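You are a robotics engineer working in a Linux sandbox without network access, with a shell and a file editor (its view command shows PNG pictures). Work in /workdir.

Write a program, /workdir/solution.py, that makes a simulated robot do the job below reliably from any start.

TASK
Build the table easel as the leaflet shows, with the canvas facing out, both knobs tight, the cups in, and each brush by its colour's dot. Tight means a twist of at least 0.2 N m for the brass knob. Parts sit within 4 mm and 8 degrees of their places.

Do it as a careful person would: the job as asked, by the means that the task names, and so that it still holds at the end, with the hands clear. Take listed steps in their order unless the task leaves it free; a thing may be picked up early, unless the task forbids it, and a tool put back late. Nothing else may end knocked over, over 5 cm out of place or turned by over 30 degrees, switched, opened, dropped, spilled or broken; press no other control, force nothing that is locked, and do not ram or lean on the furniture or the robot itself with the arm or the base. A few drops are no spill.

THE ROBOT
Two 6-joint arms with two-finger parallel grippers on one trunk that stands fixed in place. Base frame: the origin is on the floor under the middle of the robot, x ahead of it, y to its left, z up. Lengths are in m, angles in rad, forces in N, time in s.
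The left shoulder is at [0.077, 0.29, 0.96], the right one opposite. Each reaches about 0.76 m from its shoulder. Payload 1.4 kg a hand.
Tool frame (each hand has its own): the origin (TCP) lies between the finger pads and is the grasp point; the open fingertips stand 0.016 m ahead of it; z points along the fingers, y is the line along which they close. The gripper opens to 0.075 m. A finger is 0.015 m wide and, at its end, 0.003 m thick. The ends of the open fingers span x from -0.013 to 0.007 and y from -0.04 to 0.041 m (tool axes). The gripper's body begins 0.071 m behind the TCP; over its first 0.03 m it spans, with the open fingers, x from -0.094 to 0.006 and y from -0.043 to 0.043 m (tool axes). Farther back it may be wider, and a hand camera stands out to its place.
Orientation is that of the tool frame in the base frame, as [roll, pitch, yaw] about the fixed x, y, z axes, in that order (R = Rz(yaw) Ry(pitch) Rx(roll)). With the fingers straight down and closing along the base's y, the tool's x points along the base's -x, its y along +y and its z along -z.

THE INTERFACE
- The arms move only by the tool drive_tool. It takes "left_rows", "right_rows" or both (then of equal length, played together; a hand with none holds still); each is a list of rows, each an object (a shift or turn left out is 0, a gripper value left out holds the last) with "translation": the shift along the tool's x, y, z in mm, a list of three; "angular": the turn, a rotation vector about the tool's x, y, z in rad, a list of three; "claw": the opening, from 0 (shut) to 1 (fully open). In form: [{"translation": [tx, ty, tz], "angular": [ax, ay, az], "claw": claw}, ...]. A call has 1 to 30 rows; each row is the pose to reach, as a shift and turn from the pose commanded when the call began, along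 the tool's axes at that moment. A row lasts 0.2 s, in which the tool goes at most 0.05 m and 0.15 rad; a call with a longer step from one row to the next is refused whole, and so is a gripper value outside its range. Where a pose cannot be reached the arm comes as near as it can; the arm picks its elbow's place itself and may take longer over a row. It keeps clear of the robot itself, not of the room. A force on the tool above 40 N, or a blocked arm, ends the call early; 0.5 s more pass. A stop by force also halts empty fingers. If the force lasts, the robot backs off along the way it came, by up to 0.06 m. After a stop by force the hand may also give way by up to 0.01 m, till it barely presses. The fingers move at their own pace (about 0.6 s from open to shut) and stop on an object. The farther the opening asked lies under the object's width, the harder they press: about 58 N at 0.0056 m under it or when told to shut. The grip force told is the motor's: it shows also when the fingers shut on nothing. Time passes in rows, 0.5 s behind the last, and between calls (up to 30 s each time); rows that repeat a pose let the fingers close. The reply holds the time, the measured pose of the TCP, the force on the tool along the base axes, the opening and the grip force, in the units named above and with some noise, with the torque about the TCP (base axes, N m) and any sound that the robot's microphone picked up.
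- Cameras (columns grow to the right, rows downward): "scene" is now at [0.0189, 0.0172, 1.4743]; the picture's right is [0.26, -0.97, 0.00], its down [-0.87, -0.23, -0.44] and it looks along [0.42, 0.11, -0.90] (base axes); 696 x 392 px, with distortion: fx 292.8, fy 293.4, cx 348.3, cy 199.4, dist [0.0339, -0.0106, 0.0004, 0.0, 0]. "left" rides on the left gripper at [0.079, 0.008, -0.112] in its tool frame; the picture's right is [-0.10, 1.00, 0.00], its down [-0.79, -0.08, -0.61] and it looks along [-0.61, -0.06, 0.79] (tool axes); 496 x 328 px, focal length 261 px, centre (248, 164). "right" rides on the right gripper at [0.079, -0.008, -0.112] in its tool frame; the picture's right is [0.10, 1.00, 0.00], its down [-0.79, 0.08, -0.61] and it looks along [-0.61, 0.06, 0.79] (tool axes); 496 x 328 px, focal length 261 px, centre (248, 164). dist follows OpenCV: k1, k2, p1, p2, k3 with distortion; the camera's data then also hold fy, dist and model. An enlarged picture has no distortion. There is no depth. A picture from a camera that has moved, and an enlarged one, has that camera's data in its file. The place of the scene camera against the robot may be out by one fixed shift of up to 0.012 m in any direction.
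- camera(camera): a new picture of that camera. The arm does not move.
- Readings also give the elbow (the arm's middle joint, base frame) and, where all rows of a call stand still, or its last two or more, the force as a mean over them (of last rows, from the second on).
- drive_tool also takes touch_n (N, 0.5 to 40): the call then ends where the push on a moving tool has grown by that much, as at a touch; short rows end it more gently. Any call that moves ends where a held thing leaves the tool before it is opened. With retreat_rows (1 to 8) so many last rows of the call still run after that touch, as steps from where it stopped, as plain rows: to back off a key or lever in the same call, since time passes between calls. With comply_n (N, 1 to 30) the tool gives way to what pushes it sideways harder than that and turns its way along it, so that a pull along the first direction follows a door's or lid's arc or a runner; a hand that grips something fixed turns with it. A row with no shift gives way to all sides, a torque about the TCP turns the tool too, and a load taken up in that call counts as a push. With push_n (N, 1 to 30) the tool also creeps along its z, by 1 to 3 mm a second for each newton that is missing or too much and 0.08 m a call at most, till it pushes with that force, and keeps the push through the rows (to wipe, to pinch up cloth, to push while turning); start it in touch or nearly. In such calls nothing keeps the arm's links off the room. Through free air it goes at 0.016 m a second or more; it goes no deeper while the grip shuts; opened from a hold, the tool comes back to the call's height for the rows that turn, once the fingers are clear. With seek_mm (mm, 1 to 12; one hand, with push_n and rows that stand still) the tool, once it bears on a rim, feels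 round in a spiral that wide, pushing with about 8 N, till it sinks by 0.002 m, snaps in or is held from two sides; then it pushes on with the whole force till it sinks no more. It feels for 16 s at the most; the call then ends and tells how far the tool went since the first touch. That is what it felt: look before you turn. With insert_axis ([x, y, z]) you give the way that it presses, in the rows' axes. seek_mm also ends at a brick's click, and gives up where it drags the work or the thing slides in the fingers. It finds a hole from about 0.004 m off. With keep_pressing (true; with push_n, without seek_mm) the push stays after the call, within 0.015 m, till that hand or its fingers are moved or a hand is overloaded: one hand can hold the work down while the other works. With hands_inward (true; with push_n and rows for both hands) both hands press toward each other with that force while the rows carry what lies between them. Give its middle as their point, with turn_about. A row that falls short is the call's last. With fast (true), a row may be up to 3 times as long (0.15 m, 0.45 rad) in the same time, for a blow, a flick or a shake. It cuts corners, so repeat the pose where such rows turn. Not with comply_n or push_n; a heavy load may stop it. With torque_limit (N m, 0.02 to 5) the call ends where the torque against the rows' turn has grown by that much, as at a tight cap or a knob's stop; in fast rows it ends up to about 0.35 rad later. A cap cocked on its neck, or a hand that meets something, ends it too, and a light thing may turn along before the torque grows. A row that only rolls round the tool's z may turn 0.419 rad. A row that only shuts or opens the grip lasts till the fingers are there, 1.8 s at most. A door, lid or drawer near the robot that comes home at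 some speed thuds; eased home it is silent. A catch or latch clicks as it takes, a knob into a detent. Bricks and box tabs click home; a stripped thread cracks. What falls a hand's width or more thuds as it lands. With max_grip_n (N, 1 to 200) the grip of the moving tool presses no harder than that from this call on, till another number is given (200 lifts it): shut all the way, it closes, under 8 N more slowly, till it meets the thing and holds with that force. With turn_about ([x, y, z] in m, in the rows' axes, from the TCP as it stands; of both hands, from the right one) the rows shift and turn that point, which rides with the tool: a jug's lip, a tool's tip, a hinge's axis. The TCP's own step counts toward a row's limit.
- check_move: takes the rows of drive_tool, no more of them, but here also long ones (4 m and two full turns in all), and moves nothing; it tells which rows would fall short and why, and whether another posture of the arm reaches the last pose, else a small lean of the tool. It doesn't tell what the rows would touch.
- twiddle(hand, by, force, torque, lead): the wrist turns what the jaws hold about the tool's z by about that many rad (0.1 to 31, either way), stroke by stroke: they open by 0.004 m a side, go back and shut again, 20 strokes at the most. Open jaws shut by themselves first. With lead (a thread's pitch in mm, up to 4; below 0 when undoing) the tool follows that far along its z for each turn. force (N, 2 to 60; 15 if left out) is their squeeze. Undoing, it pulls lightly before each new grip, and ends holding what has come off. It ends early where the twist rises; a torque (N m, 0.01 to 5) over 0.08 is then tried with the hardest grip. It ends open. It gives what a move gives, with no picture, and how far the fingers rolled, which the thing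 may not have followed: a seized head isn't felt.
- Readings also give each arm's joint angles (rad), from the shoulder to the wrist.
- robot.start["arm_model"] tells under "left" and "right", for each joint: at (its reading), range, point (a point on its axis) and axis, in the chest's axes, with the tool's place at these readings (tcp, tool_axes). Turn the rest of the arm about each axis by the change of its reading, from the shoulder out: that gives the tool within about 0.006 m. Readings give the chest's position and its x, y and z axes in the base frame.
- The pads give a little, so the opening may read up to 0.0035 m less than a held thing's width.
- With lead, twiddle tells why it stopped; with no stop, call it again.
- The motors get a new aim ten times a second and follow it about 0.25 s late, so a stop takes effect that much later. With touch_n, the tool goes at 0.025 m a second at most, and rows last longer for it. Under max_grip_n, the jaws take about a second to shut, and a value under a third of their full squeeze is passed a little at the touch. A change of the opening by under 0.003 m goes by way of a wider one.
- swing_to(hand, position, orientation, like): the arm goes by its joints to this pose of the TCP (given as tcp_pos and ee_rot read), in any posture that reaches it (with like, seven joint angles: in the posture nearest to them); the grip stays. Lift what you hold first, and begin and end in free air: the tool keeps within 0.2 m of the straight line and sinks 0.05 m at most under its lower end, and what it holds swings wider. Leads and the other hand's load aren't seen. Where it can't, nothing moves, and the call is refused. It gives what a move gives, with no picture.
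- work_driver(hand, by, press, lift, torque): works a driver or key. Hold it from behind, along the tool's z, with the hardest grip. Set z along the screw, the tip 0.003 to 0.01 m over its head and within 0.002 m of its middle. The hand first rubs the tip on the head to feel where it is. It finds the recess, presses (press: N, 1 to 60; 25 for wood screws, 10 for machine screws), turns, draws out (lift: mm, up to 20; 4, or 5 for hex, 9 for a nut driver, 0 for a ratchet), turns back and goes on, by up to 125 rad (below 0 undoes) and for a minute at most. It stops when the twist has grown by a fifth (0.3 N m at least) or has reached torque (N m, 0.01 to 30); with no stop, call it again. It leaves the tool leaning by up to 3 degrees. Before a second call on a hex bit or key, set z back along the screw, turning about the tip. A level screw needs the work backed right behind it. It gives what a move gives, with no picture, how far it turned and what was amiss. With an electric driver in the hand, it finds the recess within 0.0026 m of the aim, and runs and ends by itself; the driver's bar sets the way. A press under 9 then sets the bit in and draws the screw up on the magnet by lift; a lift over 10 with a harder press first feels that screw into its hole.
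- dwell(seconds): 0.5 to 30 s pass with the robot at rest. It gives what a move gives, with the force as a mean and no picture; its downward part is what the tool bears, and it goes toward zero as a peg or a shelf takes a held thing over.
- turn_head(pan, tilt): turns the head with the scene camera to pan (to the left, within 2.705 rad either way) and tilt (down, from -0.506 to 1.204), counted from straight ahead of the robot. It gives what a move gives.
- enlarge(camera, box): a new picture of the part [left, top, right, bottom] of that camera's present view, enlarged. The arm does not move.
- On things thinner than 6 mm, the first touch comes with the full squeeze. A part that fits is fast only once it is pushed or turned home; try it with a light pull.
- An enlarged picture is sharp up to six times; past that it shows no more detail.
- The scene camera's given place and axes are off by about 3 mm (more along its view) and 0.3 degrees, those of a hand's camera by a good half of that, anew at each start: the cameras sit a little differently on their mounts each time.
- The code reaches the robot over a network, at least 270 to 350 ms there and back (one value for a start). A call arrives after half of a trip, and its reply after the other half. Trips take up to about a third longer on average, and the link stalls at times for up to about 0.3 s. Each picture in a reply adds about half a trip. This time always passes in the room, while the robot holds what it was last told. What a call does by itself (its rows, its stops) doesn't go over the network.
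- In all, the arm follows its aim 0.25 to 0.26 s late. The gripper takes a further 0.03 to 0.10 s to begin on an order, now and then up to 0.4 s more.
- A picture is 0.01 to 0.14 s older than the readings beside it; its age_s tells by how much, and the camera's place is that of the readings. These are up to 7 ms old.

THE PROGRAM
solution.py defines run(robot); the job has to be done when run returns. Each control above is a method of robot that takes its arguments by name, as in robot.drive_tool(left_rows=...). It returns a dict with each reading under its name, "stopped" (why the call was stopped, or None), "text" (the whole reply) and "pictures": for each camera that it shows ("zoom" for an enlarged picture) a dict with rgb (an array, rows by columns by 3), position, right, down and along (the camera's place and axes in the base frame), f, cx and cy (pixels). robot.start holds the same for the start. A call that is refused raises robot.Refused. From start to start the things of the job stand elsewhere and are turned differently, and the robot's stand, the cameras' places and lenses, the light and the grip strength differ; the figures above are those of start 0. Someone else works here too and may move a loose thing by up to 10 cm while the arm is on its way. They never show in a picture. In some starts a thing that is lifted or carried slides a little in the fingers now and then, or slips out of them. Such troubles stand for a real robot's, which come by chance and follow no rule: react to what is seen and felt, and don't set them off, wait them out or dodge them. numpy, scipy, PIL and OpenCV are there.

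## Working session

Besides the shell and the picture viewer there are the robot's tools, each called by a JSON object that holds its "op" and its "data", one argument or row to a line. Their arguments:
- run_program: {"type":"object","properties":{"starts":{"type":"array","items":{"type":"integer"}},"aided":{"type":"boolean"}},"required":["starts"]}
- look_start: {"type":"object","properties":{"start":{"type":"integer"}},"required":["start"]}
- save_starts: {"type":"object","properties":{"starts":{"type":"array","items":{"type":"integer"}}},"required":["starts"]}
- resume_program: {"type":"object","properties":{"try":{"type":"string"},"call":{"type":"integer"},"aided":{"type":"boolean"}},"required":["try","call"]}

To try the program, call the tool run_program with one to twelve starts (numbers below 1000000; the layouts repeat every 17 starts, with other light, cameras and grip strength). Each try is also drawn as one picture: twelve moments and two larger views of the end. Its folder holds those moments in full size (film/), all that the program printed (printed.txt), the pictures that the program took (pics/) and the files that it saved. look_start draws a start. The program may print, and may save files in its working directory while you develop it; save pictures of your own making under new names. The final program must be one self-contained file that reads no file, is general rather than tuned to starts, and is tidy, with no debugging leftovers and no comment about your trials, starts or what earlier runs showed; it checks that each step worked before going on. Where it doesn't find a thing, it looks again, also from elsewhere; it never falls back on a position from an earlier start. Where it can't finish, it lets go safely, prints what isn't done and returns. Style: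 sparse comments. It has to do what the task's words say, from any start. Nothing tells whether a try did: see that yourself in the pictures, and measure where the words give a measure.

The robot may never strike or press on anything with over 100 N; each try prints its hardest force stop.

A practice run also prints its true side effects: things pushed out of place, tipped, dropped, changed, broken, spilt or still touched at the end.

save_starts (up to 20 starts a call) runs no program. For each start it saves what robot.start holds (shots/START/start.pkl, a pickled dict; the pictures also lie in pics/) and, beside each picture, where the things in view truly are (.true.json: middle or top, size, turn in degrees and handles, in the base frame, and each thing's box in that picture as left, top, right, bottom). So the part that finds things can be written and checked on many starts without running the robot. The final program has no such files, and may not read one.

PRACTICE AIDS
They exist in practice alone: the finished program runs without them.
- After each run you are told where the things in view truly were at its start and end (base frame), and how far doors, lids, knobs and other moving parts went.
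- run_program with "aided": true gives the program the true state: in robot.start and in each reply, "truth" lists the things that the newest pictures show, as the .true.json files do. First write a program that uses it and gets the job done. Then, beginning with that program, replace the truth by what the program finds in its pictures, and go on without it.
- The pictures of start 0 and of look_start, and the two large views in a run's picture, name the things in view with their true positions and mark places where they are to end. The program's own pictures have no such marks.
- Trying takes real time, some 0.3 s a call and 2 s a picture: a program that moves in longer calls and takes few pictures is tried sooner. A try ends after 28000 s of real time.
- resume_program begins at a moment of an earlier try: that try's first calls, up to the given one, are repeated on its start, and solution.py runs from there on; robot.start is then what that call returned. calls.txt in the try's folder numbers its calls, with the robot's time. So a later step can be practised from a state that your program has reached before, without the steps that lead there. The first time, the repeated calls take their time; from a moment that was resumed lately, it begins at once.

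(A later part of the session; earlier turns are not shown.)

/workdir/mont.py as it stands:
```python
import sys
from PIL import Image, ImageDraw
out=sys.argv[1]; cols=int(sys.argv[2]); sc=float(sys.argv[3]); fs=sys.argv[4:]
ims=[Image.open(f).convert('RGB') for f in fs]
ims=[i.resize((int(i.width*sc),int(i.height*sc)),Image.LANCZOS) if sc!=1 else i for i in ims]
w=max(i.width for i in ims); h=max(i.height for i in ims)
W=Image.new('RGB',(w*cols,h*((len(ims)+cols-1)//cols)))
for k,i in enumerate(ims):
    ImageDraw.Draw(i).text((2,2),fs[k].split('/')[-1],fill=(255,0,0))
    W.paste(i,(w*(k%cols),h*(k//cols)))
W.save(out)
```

```bash
cd /workdir && mkdir -p src
cat > src/a_geom.py <<'EOF'
import itertools
import math

import cv2
import numpy as np
from scipy.spatial import ConvexHull

MM = 1e-3
EX, EY, EZ = np.eye(3)


# ---------------------------------------------------------------- geometry

def unit(v):
    v = np.asarray(v, float)
    return v / np.maximum(np.linalg.norm(v, axis=-1, keepdims=True), 1e-12)


def norm(v):
    return float(np.linalg.norm(v))


def rot(v):
    return cv2.Rodrigues(np.asarray(v, float))[0]


def rotvec(R):
    v = np.array([R[2, 1] - R[1, 2], R[0, 2] - R[2, 0], R[1, 0] - R[0, 1]]) / 2
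    s, c = norm(v), (np.trace(R) - 1) / 2
    if s < 1e-6 and c < 0:
        return math.pi * unit(max((R + np.eye(3)).T, key=norm))
    return v * (math.atan2(s, c) / s if s > 1e-12 else 1.0)


def pose(p=(0, 0, 0), R=None):
    T = np.eye(4)
    T[:3, 3] = p
    if R is not None:
        T[:3, :3] = R
    return T


def at_mm(x=0.0, y=0.0, z=0.0, R=None):
    return pose(np.array([x, y, z]) * MM, R)


def inv(T):
    return pose(-T[:3, :3].T @ T[:3, 3], T[:3, :3].T)


def apply(T, X):
    return np.asarray(X, float) @ T[:3, :3].T + T[:3, 3]


def shifted(T, d):
    return pose(T[:3, 3] + d, T[:3, :3])


def nudged(T, d):
    """T shifted by d[:3] and turned about its own origin by d[3:], in outer axes."""
    return pose(T[:3, 3] + d[:3], rot(d[3:]) @ T[:3, :3])


def gap(A, B):
    """The nudge that takes B to A."""
    return np.concatenate([A[:3, 3] - B[:3, 3], rotvec(A[:3, :3] @ B[:3, :3].T)])


def turned_about(T, point, v):
    R = rot(v)
    return pose(point + R @ (T[:3, 3] - point), R @ T[:3, :3])


def skew(v):
    return np.array([[0, -v[2], v[1]], [v[2], 0, -v[0]], [-v[1], v[0], 0.0]])


def heading(v):
    return math.atan2(v[1], v[0])


def wrap(a):
    return (a + math.pi) % (2 * math.pi) - math.pi


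def angle(a, b):
    return math.atan2(norm(np.cross(a, b)), float(np.dot(a, b)))


def swing(a, b):
    """The least turn that takes direction a to direction b."""
    axis = np.cross(a, b)
    if norm(axis) < 1e-9:
        axis = np.cross(a, EX if abs(a[0]) < 0.9 else EY)
    return rot(unit(axis) * angle(a, b))


def tool_axes(yaw, tilt=0.0, roll=0.0):
    """Fingers down, their tips leant by tilt toward the heading yaw."""
    return rot(EZ * yaw) @ rot(EX * roll) @ rot(EY * -tilt) @ np.diag([-1.0, 1.0, -1.0])


def from_rpy(r):
    return rot(EZ * r[2]) @ rot(EY * r[1]) @ rot(EX * r[0])


def to_rpy(R):
    return [math.atan2(R[2, 1], R[2, 2]), -math.asin(np.clip(R[2, 0], -1, 1)), math.atan2(R[1, 0], R[0, 0])]
EOF
cat > tmp/k.py <<'EOF'
import sys,pickle; sys.path.insert(0,'src')
from a_geom import *
np.set_printoptions(precision=4,suppress=True)
for s in (0,3):
  d=pickle.load(open(f'shots/{s}/start.pkl','rb'))
  for h in ('left','right'):
    m=d['arm_model'][h]; idx=[0,1,3,4,5,6]
    q0=np.array(m['at'])[idx]; P=np.array(m['point'])[idx]; A=unit(np.array(m['axis'])[idx])
    T0=pose(m['tcp'],np.array(m['tool_axes']).T)
    q=np.array([0,0,np.pi/2,np.pi/2,np.pi/2,0])
    M=np.eye(4)
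    for i in range(6):
        print(h,i,apply(M,P[i]),M[:3,:3]@A[i])
        M=M@turned_about(np.eye(4),P[i],A[i]*(q[i]-q0[i]))
    print((M@T0)[:3].ravel())
    p=d['pictures'][h]; C=pose(p['position'],np.array([p['right'],p['down'],p['along']]).T)
    print((inv(pose(d[h+'_tcp_pos'],from_rpy(d[h+'_ee_rot'])))@C)[:3].ravel(),p['f'])
for s in range(17):
  d=pickle.load(open(f'shots/{s}/start.pkl','rb'))
  p=d['pictures']['scene']; print(s,p['position'],p['f'],p['cx'],p['cy'],d['head pan, tilt'],end=' ')
  for h in ('left','right'):
    p=d['pictures'][h]; C=pose(p['position'],np.array([p['right'],p['down'],p['along']]).T)
    E=inv(pose(d[h+'_tcp_pos'],from_rpy(d[h+'_ee_rot'])))@C
    print(E[:3,3],p['f'],'dist' in p,end=' ')
  print()
EOF
python3 tmp/k.py
```

```text
left 0 [ 0.06    0.3    -0.0409] [ 0.  0. -1.]
left 1 [0.08 0.3  0.  ] [0. 1. 0.]
left 2 [0.08   0.3    0.2639] [ 0.  1. -0.]
left 3 [0.325 0.3   0.324] [ 0.  1. -0.]
left 4 [0.3645 0.3    0.2501] [ 1.     -0.      0.0002]
left 5 [0.325  0.3    0.2147] [-0.0002 -0.0001  1.    ]
[-1.      0.      0.0002  0.281   0.0001  1.      0.0001  0.3    -0.0002
  0.0001 -1.      0.0837]
[-0.095  -0.7874 -0.6092  0.0784  0.9955 -0.0773 -0.0554  0.0077 -0.0036
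 -0.6117  0.7911 -0.1118] 261.1
right 0 [ 0.06   -0.3    -0.0409] [0. 0. 1.]
right 1 [ 0.08 -0.3   0.  ] [0.0001 1.     0.    ]
right 2 [ 0.0799 -0.3     0.264 ] [0.0001 1.     0.    ]
right 3 [ 0.3249 -0.3     0.3241] [0.0001 1.     0.    ]
right 4 [ 0.3645 -0.3     0.25  ] [-1.      0.     -0.0002]
right 5 [ 0.3249 -0.3     0.2148] [ 0.0002 -0.     -1.    ]
[-1.      0.0001  0.0002  0.281   0.0001  1.     -0.     -0.3001 -0.0001
 -0.     -1.      0.0837]
[ 0.0997 -0.787  -0.6088  0.079   0.995   0.0769  0.0636 -0.0076 -0.0031
 -0.6121  0.7908 -0.1118] 261.1
left 0 [ 0.06    0.3    -0.0409] [ 0.  0. -1.]
left 1 [0.08 0.3  0.  ] [0. 1. 0.]
left 2 [0.0799 0.3    0.264 ] [0. 1. 0.]
left 3 [0.325 0.3   0.324] [0. 1. 0.]
left 4 [0.3645 0.3    0.25  ] [ 1.     -0.     -0.0001]
left 5 [0.325  0.3    0.2147] [ 0.0001 -0.      1.    ]
[-1.      0.0001 -0.0001  0.281   0.0001  1.      0.      0.3     0.0001
  0.     -1.      0.0836]
[-0.0975 -0.7863 -0.61    0.0783  0.9953 -0.0769 -0.0598  0.0075  0.0001
 -0.6129  0.7902 -0.1113] 261.1
right 0 [ 0.06   -0.3    -0.0409] [0. 0. 1.]
right 1 [ 0.08 -0.3   0.  ] [0. 1. 0.]
right 2 [ 0.08  -0.3    0.264] [ 0.  1. -0.]
right 3 [ 0.325  -0.3     0.3239] [ 0.  1. -0.]
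right 4 [ 0.3645 -0.3     0.2499] [-1.      0.      0.0001]
right 5 [ 0.325  -0.3     0.2146] [-0.0002  0.0001 -1.    ]
[-1.     -0.     -0.0002  0.281  -0.      1.      0.0001 -0.3     0.0002
  0.0001 -1.      0.0837]
[ 0.0989 -0.7855 -0.6109  0.0791  0.995   0.0775  0.0614 -0.0071 -0.0009
 -0.6139  0.7894 -0.1122] 261.1
0 [0.0189 0.0172 1.4743] 292.8 348.3 199.4 [0.26, 1.117] [ 0.0784  0.0077 -0.1118] 261.1 False [ 0.079  -0.0076 -0.1118] 261.1 False 
1 [0.0257 0.0031 1.4783] 275.4 348.3 199.4 [0.044, 1.058] [ 0.0786  0.0086 -0.1116] 261.1 False [ 0.0794 -0.0074 -0.1122] 261.1 False 
2 [ 0.0354 -0.0049  1.4888] 278.7 348.3 199.4 [-0.061, 0.923] [ 0.0783  0.0069 -0.1117] 261.1 False [ 0.0785 -0.0073 -0.1121] 261.1 False 
3 [0.0363 0.0168 1.492 ] 308.4 348.3 199.4 [0.201, 0.883] [ 0.0783  0.0075 -0.1113] 261.1 False [ 0.0791 -0.0071 -0.1122] 261.1 False 
4 [0.0262 0.0088 1.4793] 254.0 348.3 199.4 [0.12, 1.045] [ 0.0786  0.0074 -0.1116] 261.1 False [ 0.0791 -0.0069 -0.112 ] 261.1 False 
5 [0.0266 0.0018 1.4792] 306.3 348.3 199.4 [0.026, 1.047] [ 0.0787  0.0078 -0.1116] 261.1 False [ 0.0796 -0.0076 -0.1125] 261.1 False 
6 [0.015  0.0179 1.4715] 310.0 348.3 199.4 [0.284, 1.161] [ 0.0786  0.0077 -0.1115] 261.1 False [ 0.0794 -0.0073 -0.1118] 261.1 False 
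7 [0.024  0.0096 1.4772] 315.2 348.3 199.4 [0.136, 1.073] [ 0.0789  0.0077 -0.1119] 261.1 False [ 0.0794 -0.007  -0.1123] 261.1 False 
8 [0.0251 0.0032 1.4779] 292.7 348.3 199.4 [0.045, 1.066] [ 0.0786  0.0083 -0.1113] 261.1 False [ 0.0796 -0.0078 -0.1123] 261.1 False 
9 [0.0091 0.0245 1.469 ] 253.7 348.3 199.4 [0.417, 1.201] [ 0.0797  0.0075 -0.1113] 261.1 False [ 0.0785 -0.0081 -0.1121] 261.1 False 
10 [ 0.0267 -0.0049  1.4793] 268.3 348.3 199.4 [-0.066, 1.045] [ 0.079   0.008  -0.1119] 261.1 False [ 0.0794 -0.0079 -0.112 ] 261.1 False 
11 [0.0354 0.0235 1.493 ] 297.3 348.3 199.4 [0.281, 0.873] [ 0.0792  0.008  -0.1117] 261.1 False [ 0.079  -0.0084 -0.1122] 261.1 False 
12 [ 0.0208 -0.0257  1.4782] 253.0 348.3 199.4 [-0.368, 1.061] [ 0.0782  0.0077 -0.1116] 261.1 False [ 0.0794 -0.0069 -0.1116] 261.1 False 
13 [0.0356 0.0169 1.4911] 244.2 348.3 199.4 [0.204, 0.894] [ 0.0785  0.0072 -0.1114] 261.1 False [ 0.0788 -0.007  -0.1122] 261.1 False 
14 [0.0293 0.0042 1.482 ] 264.0 348.3 199.4 [0.056, 1.009] [ 0.0792  0.0072 -0.1114] 261.1 False [ 0.0786 -0.0076 -0.1122] 261.1 False 
15 [0.0293 0.0019 1.4818] 313.5 348.3 199.4 [0.024, 1.012] [ 0.0791  0.0081 -0.1119] 261.1 False [ 0.079  -0.0081 -0.112 ] 261.1 False 
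16 [0.0245 0.0039 1.4773] 273.7 348.3 199.4 [0.054, 1.073] [ 0.0785  0.0073 -0.1117] 261.1 False [ 0.0791 -0.0069 -0.1122] 261.1 False 
```

```bash
cd /workdir && cat > src/b_kin.py <<'EOF'
from a_geom import *  #dev


# ---------------------------------------------------------------- arm kinematics

class Chain:
    """One arm, with its angles counted from the pose: upper arm up, forearm ahead, fingers down."""
    AXES = np.array([EZ, EY, EY, EY, EX, EZ])
    ZERO = np.array([0, 0, math.pi / 2, math.pi / 2, math.pi / 2, 0])
    USED = [0, 1, 3, 4, 5, 6]

    def __init__(self, model, chest):
        now = np.array(model['at'])[self.USED]
        points = np.array(model['point'])[self.USED] + chest
        axes = unit(np.array(model['axis'])[self.USED])
        M, at_zero, sign = np.eye(4), [], []
        for i in range(6):
            at_zero.append(apply(M, points[i]))
            sign.append(np.sign(M[:3, :3] @ axes[i] @ self.AXES[i]))
            M = M @ turned_about(np.eye(4), points[i], axes[i] * (self.ZERO[i] - now[i]))
        self.points, self.sign = np.array(at_zero), np.array(sign)
        self.home = pose(apply(M, np.array(model['tcp']) + chest), tool_axes(0))
        self.limits = np.sort((np.array(model['range'])[self.USED].T - self.ZERO) * self.sign, axis=0)
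        self.cross = np.array([self.points[5, 0], self.points[0, 1], self.points[4, 2]])
        self.cross_in_tool = apply(inv(self.home), self.cross)
        self.shoulder = np.array([*self.points[0, :2], self.points[1, 2]])

    def from_reading(self, angles):
        return (np.array(angles)[self.USED] - self.ZERO) * self.sign

    def forward(self, q):
        """The tool's pose, with a point on each joint's axis and that axis."""
        R, t = np.eye(3), np.zeros(3)
        points, axes = np.empty((6, 3)), np.empty((6, 3))
        for i in range(6):
            points[i], axes[i] = R @ self.points[i] + t, R @ self.AXES[i]
            R = R @ rot(self.AXES[i] * q[i])
            t = points[i] - R @ self.points[i]
        return pose(t, R) @ self.home, points, axes

    def jacobian(self, q):
        T, points, axes = self.forward(q)
        return np.vstack([np.cross(axes, T[:3, 3] - points).T, axes.T])

    def solve(self, T):
        """The angles for a tool pose, limits aside; None if it is too far."""
        w = apply(T, self.cross_in_tool) - self.shoulder
        turn = heading(w)
        R = rot(EZ * -turn) @ T[:3, :3] @ self.home[:3, :3].T
        pitch = math.atan2(R[0, 2], R[2, 2])
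        side = -math.asin(np.clip(R[1, 2], -1, 1))
        roll = math.atan2(R[1, 0], R[1, 1])
        drop = self.points[3, 2] - self.cross[2]
        r = norm(w[:2]) + drop * math.sin(pitch) - (self.points[1, 0] - self.shoulder[0])
        z = w[2] + drop * math.cos(pitch)
        upper, fore = self.points[2] - self.points[1], self.points[3] - self.points[2]
        a, b = norm(upper), norm(fore)
        c = (r * r + z * z - a * a - b * b) / (2 * a * b)
        if abs(c) > 1:
            return None
        bend = math.acos(c)
        lean = math.atan2(r, z) - math.atan2(b * math.sin(bend), a + b * c)
        elbow = bend - math.atan2(fore[0], fore[2])
        return np.array([turn, lean, elbow, pitch - lean - elbow, side, roll])

    def slack(self, T):
        """How far (rad) the pose is from the joints' ends and from a straight elbow."""
        q = self.solve(T)
        if q is None:
            return -1.0
        fore = self.points[3] - self.points[2]
        bend = q[2] + math.atan2(fore[0], fore[2])
        return float(min((q - self.limits[0]).min(), (self.limits[1] - q).min(), (bend - 0.25) / 2))
EOF
cat > dev.py <<'EOF'
import sys, pickle, time
sys.path.insert(0,'/workdir/src')
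import numpy as np
np.set_printoptions(precision=4,suppress=True,linewidth=170)
class Rec:
    """records every call and reply"""
    def __init__(s, robot):
        s._r=robot; s.start=robot.start; s.Refused=robot.Refused
        s._f=open('calls.pkl','wb'); pickle.dump(('start',{},robot.start),s._f); s.n=0
    def __getattr__(s,name):
        def call(**kw):
            s.n+=1
            try: r=getattr(s._r,name)(**kw)
            except s.Refused as e:
                pickle.dump((name,kw,str(e)),s._f); s._f.flush(); raise
            r2=dict(r)
            if r.get('pictures'):
                import cv2
                r2['pictures']={k:dict(p,rgb=cv2.imencode('.png',p['rgb'])[1].tobytes()) for k,p in r['pictures'].items()}
            pickle.dump((name,kw,r2),s._f); s._f.flush()
            return r
        return call
def load(run):
    import glob,cv2
    f=open(glob.glob(f'/workdir/runs/{int(run):03d}_*/calls.pkl')[0],'rb'); out=[]
    while True:
        try: c=pickle.load(f)
        except EOFError: return out
        if isinstance(c[2],dict):
            for p in c[2].get('pictures',{}).values():
                if isinstance(p['rgb'],bytes): p['rgb']=cv2.imdecode(np.frombuffer(p['rgb'],np.uint8),1)
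        out.append(c)
EOF
cat > solution.py <<'EOF'
import sys; sys.path.insert(0,'/workdir')
from dev import *
from b_kin import *
L=[([0.36,0.10,0.93],0,0),([0.42,0.10,0.86],0,0),([0.42,0.12,0.90],-1.2,0.0),([0.47,0.10,0.86],-1.57,0.2),([0.42,0.08,0.87],0.9,0.2),([0.44,0.10,0.84],0,0.45),([0.40,0.12,0.86],0,-0.4),
   ([0.40,0.32,0.88],0,0),([0.40,0.44,0.86],0,-0.3),([0.49,0.30,0.85],1.57,0),([0.49,0.42,0.84],1.57,0.3),([0.49,0.46,0.85],-1.57,0.2),([0.49,0.35,0.85],-1.57,-0.2),([0.40,0.40,0.82],0,0.5),([0.36,0.1,1.02],-0.5,0.3),([0.45,0.0,1.0],-1.2,0.7),([0.5,-0.02,0.9],-1.4,0.6)]
Rr=[([0.33,-0.18,0.93],0,0),([0.35,-0.15,0.82],0,0),([0.36,-0.15,0.81],0,0.5),([0.36,-0.20,0.82],1.4,0.2),([0.44,-0.24,0.88],0,0.5),([0.44,-0.10,0.86],0,0.7),([0.45,-0.10,1.0],0,0.7),([0.5,-0.2,0.97],1.3,0.6),([0.5,-0.33,0.93],1.3,0.3),([0.52,-0.24,0.92],0,0.15),([0.46,-0.35,0.83],0,0.4),([0.38,0.0,0.9],0.8,0.2),([0.36,0.05,0.88],0.0,0.0)]
def run(robot):
    robot=Rec(robot); sys.stdout=open('log.txt','w',buffering=1)
    ch={h:Chain(robot.start['arm_model'][h],np.array([0,0,0.96])) for h in ('left','right')}
    def go(h,p,yaw,tilt,roll=0):
        T=pose(p,tool_axes(yaw,tilt,roll))
        try: r=robot.swing_to(hand=h,position=list(p),orientation=to_rpy(T[:3,:3]))
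        except robot.Refused as e: print('refused',p,e,ch[h].slack(T)); return False
        r=robot.dwell(seconds=0.5)
        print(h,p,yaw,tilt,r[h+'_tcp_pos'],ch[h].solve(T)-ch[h].from_reading(r[h+'_joint angles']),ch[h].slack(T)); return True
    def zoom(p,k=6):
        d=np.array(p)-pic['position']; z=d@pic['along']
        u,v=pic['cx']+pic['f']*(d@pic['right'])/z, pic['cy']+pic['f']*(d@pic['down'])/z
        w,h=696/k,392/k
        robot.enlarge(camera='scene',box=[int(u-w/2),int(v-h/2),int(u+w/2),int(v+h/2)])
    go('left',[0.15,0.58,1.0],1.0,0); go('right',[0.15,-0.58,1.0],-1.0,0)
    robot.turn_head(pan=0.15,tilt=1.0); pic=robot.camera(camera='scene')['pictures']['scene']
    zoom([0.49,0.1,0.76],2); zoom([0.49,0.1,0.76],4); zoom([0.49,0.4,0.76],4);zoom([0.5,-0.2,0.82],3);zoom([0.4,-0.16,0.76],6)
    for p,y,t in L:
        if go('left',p,y,t):
            robot.camera(camera='left'); robot.enlarge(camera='left',box=[0,20,248,184]); robot.enlarge(camera='left',box=[248,20,496,184])
            zoom(np.array(p)+[0,0,0.05],3)
    go('left',[0.35,0.2,1.0],0,0.2); go('left',[0.15,0.58,1.0],1.0,0)
    for p,y,t in Rr:
        if p[1]==0.0: go('right',[0.35,-0.3,0.95],0,0.1)
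        if p[1]==-0.35: go('right',[0.42,-0.33,0.95],0,0.2)
        if go('right',p,y,t):
            robot.camera(camera='right'); robot.enlarge(camera='right',box=[0,20,248,184]); robot.enlarge(camera='right',box=[248,20,496,184]); robot.enlarge(camera='right',box=[165,90,331,200])
            zoom(np.array(p)+[0,0,0.05],3)
EOF
python3 - <<'EOF'
import sys; sys.path.insert(0,'/workdir')
from solution import *
d=pickle.load(open('/workdir/shots/0/start.pkl','rb'))
for h,LL in (('left',L),('right',Rr)):
    c=Chain(d['arm_model'][h],np.array([0,0,.96]))
    for p,y,t in LL:
        T=pose(p,tool_axes(y,t)); q=c.solve(T)
        print(h,p,y,t,round(c.slack(T),2), None if q is None else np.abs(gap(c.forward(q)[0],T)).max().round(5))
print(c.limits)
EOF
```

```text
left [0.36, 0.1, 0.93] 0 0 0.29 3e-05
left [0.42, 0.1, 0.86] 0 0 0.37 5e-05
left [0.42, 0.12, 0.9] -1.2 0.0 0.31 5e-05
left [0.47, 0.1, 0.86] -1.57 0.2 0.36 5e-05
left [0.42, 0.08, 0.87] 0.9 0.2 0.46 4e-05
left [0.44, 0.1, 0.84] 0 0.45 0.64 4e-05
left [0.4, 0.12, 0.86] 0 -0.4 -0.11 6e-05
left [0.4, 0.32, 0.88] 0 0 0.5 5e-05
left [0.4, 0.44, 0.86] 0 -0.3 0.11 5e-05
left [0.49, 0.3, 0.85] 1.57 0 0.45 4e-05
left [0.49, 0.42, 0.84] 1.57 0.3 0.44 5e-05
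left [0.49, 0.46, 0.85] -1.57 0.2 0.15 8e-05
left [0.49, 0.35, 0.85] -1.57 -0.2 0.47 7e-05
left [0.4, 0.4, 0.82] 0 0.5 0.8 7e-05
left [0.36, 0.1, 1.02] -0.5 0.3 0.32 5e-05
left [0.45, 0.0, 1.0] -1.2 0.7 0.39 6e-05
left [0.5, -0.02, 0.9] -1.4 0.6 0.23 6e-05
right [0.33, -0.18, 0.93] 0 0 0.38 4e-05
right [0.35, -0.15, 0.82] 0 0 0.67 3e-05
right [0.36, -0.15, 0.81] 0 0.5 0.73 3e-05
right [0.36, -0.2, 0.82] 1.4 0.2 0.8 4e-05
right [0.44, -0.24, 0.88] 0 0.5 0.76 4e-05
right [0.44, -0.1, 0.86] 0 0.7 0.77 3e-05
right [0.45, -0.1, 1.0] 0 0.7 0.55 3e-05
right [0.5, -0.2, 0.97] 1.3 0.6 0.35 4e-05
right [0.5, -0.33, 0.93] 1.3 0.3 0.23 4e-05
right [0.52, -0.24, 0.92] 0 0.15 0.16 3e-05
right [0.46, -0.35, 0.83] 0 0.4 0.71 4e-05
right [0.38, 0.0, 0.9] 0.8 0.2 0.37 3e-05
right [0.36, 0.05, 0.88] 0.0 0.0 0.15 2e-05
[[-2.5831 -1.5359 -1.5359 -3.1067 -1.5359 -2.0595]
 [ 3.0194  2.0595  1.4835 -0.0349  1.5359  2.0595]]
```

{"op": "run_program", "data": {
  "starts": [0],
  "aided": true
}}

```text
start 0: the program ran to its end; ended at 174 s after 207 calls; force stops 0; side effects: none; picture: runs/004_start0/film.png
truly, at the start (base frame, m): easel upright middle [0.59, -0.09, 0.863], turned -90.0 degrees; ledge peg middle [0.394, -0.12, 0.756], turned -90.0 degrees; easel upright middle [0.52, -0.09, 0.863], turned -90.0 degrees; ledge peg middle [0.394, -0.18, 0.756], turned -90.0 degrees; bottom brace middle [0.49, 0.29, 0.765], turned 0.0 degrees; canvas ledge middle [0.49, 0.354, 0.771], turned 0.0 degrees; canvas clamp middle [0.49, 0.437, 0.761], turned -180.0 degrees; top rail middle [0.49, 0.49, 0.764], turned 0.0 degrees; painted canvas middle [0.6, -0.225, 0.799], turned -90.0 degrees; dipping cup middle [0.47, -0.09, 0.769], turned 51.0 degrees; dipping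 cup middle [0.45, -0.177, 0.769], turned -90.0 degrees; red stencil brush middle [0.525, -0.245, 0.802], turned -90.0 degrees; yellow stencil brush middle [0.525, -0.155, 0.802], turned -90.0 degrees; green stencil brush middle [0.525, -0.29, 0.802], turned -90.0 degrees; blue stencil brush middle [0.525, -0.2, 0.802], turned -90.0 degrees; brass knob middle [0.352, -0.216, 0.756], turned 163.0 degrees
truly, at the end (base frame, m): easel upright middle [0.59, -0.09, 0.863], turned -90.0 degrees; ledge peg middle [0.394, -0.12, 0.756], turned -90.0 degrees; easel upright middle [0.52, -0.09, 0.863], turned -90.0 degrees; ledge peg middle [0.394, -0.18, 0.756], turned -90.0 degrees; bottom brace middle [0.49, 0.29, 0.765], turned 0.0 degrees; canvas ledge middle [0.49, 0.354, 0.771], turned 0.0 degrees; canvas clamp middle [0.49, 0.437, 0.761], turned -180.0 degrees; top rail middle [0.49, 0.49, 0.764], turned 0.0 degrees; painted canvas middle [0.6, -0.225, 0.799], turned -90.0 degrees; dipping cup middle [0.47, -0.09, 0.769], turned 51.0 degrees; dipping cup middle [0.45, -0.177, 0.769], turned -90.0 degrees; red stencil brush middle [0.525, -0.245, 0.802], turned -90.0 degrees; yellow stencil brush middle [0.525, -0.155, 0.802], turned -90.0 degrees; green stencil brush middle [0.525, -0.29, 0.802], turned -90.0 degrees; blue stencil brush middle [0.525, -0.2, 0.802], turned -90.0 degrees; brass knob middle [0.352, -0.216, 0.756], turned 163.0 degrees
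```

```bash
cd /workdir; ls runs; cut -c1-200 runs/004*/log.txt | grep -i refu;  P=runs/004_start0/pics; python3 mont.py tmp/a.png 4 0.8 $P/*_left.png
```

```text
002_start0
003_start0
004_start0
refused [0.4, 0.12, 0.86] it found no way there; nothing moved -0.11098628271799116
```

View /workdir/tmp/a.png

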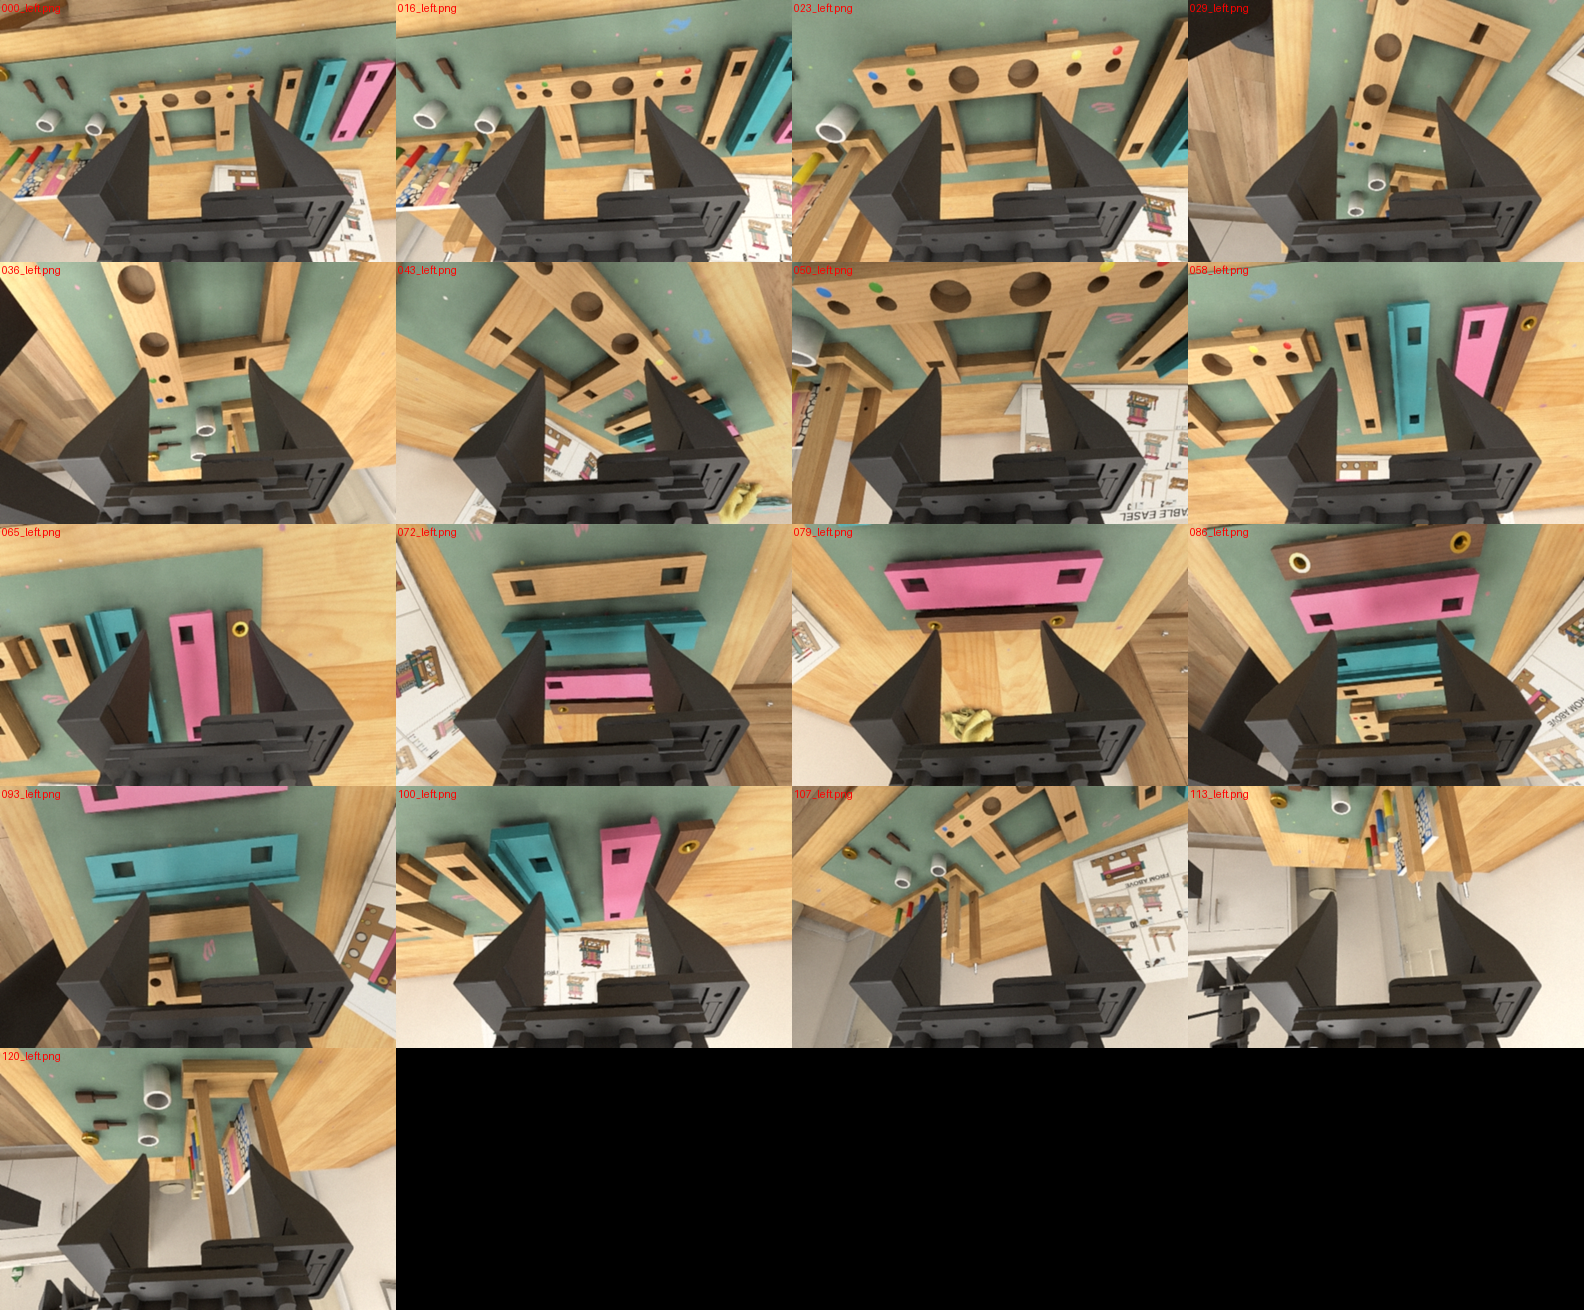

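```bash
cd /workdir && P=runs/004_start0/pics; python3 mont.py tmp/a.png 4 0.8 $(ls $P/*_right.png | tail -12); python3 - <<'EOF'
from dev import *
import cv2
C=load(4)
for i,(n,k,r) in enumerate(C):
    if n=='camera' : print(i,k['camera'],end='; ')
ims=[(i,r['pictures']['zoom']['rgb']) for i,(n,k,r) in enumerate(C) if n=='enlarge' and k['camera']=='scene']
print([i for i,_ in ims])
sel=[ims[j][1] for j in (5,8,13,20,25,28)]
cv2.imwrite('tmp/b.png',np.vstack([np.hstack(sel[i:i+2]) for i in (0,2,4)])[:,:,::-1])
EOF
```

```text
6 scene; 14 left; 20 left; 26 left; 32 left; 38 left; 44 left; 51 left; 57 left; 63 left; 69 left; 75 left; 81 left; 87 left; 93 left; 99 left; 105 left; 115 right; 122 right; 129 right; 136 right; 143 right; 150 right; 157 right; 164 right; 171 right; 178 right; 187 right; 196 right; 203 right; [7, 8, 9, 10, 11, 17, 23, 29, 35, 41, 47, 54, 60, 66, 72, 78, 84, 90, 96, 102, 108, 119, 126, 133, 140, 147, 154, 161, 168, 175, 182, 191, 200, 207]
```

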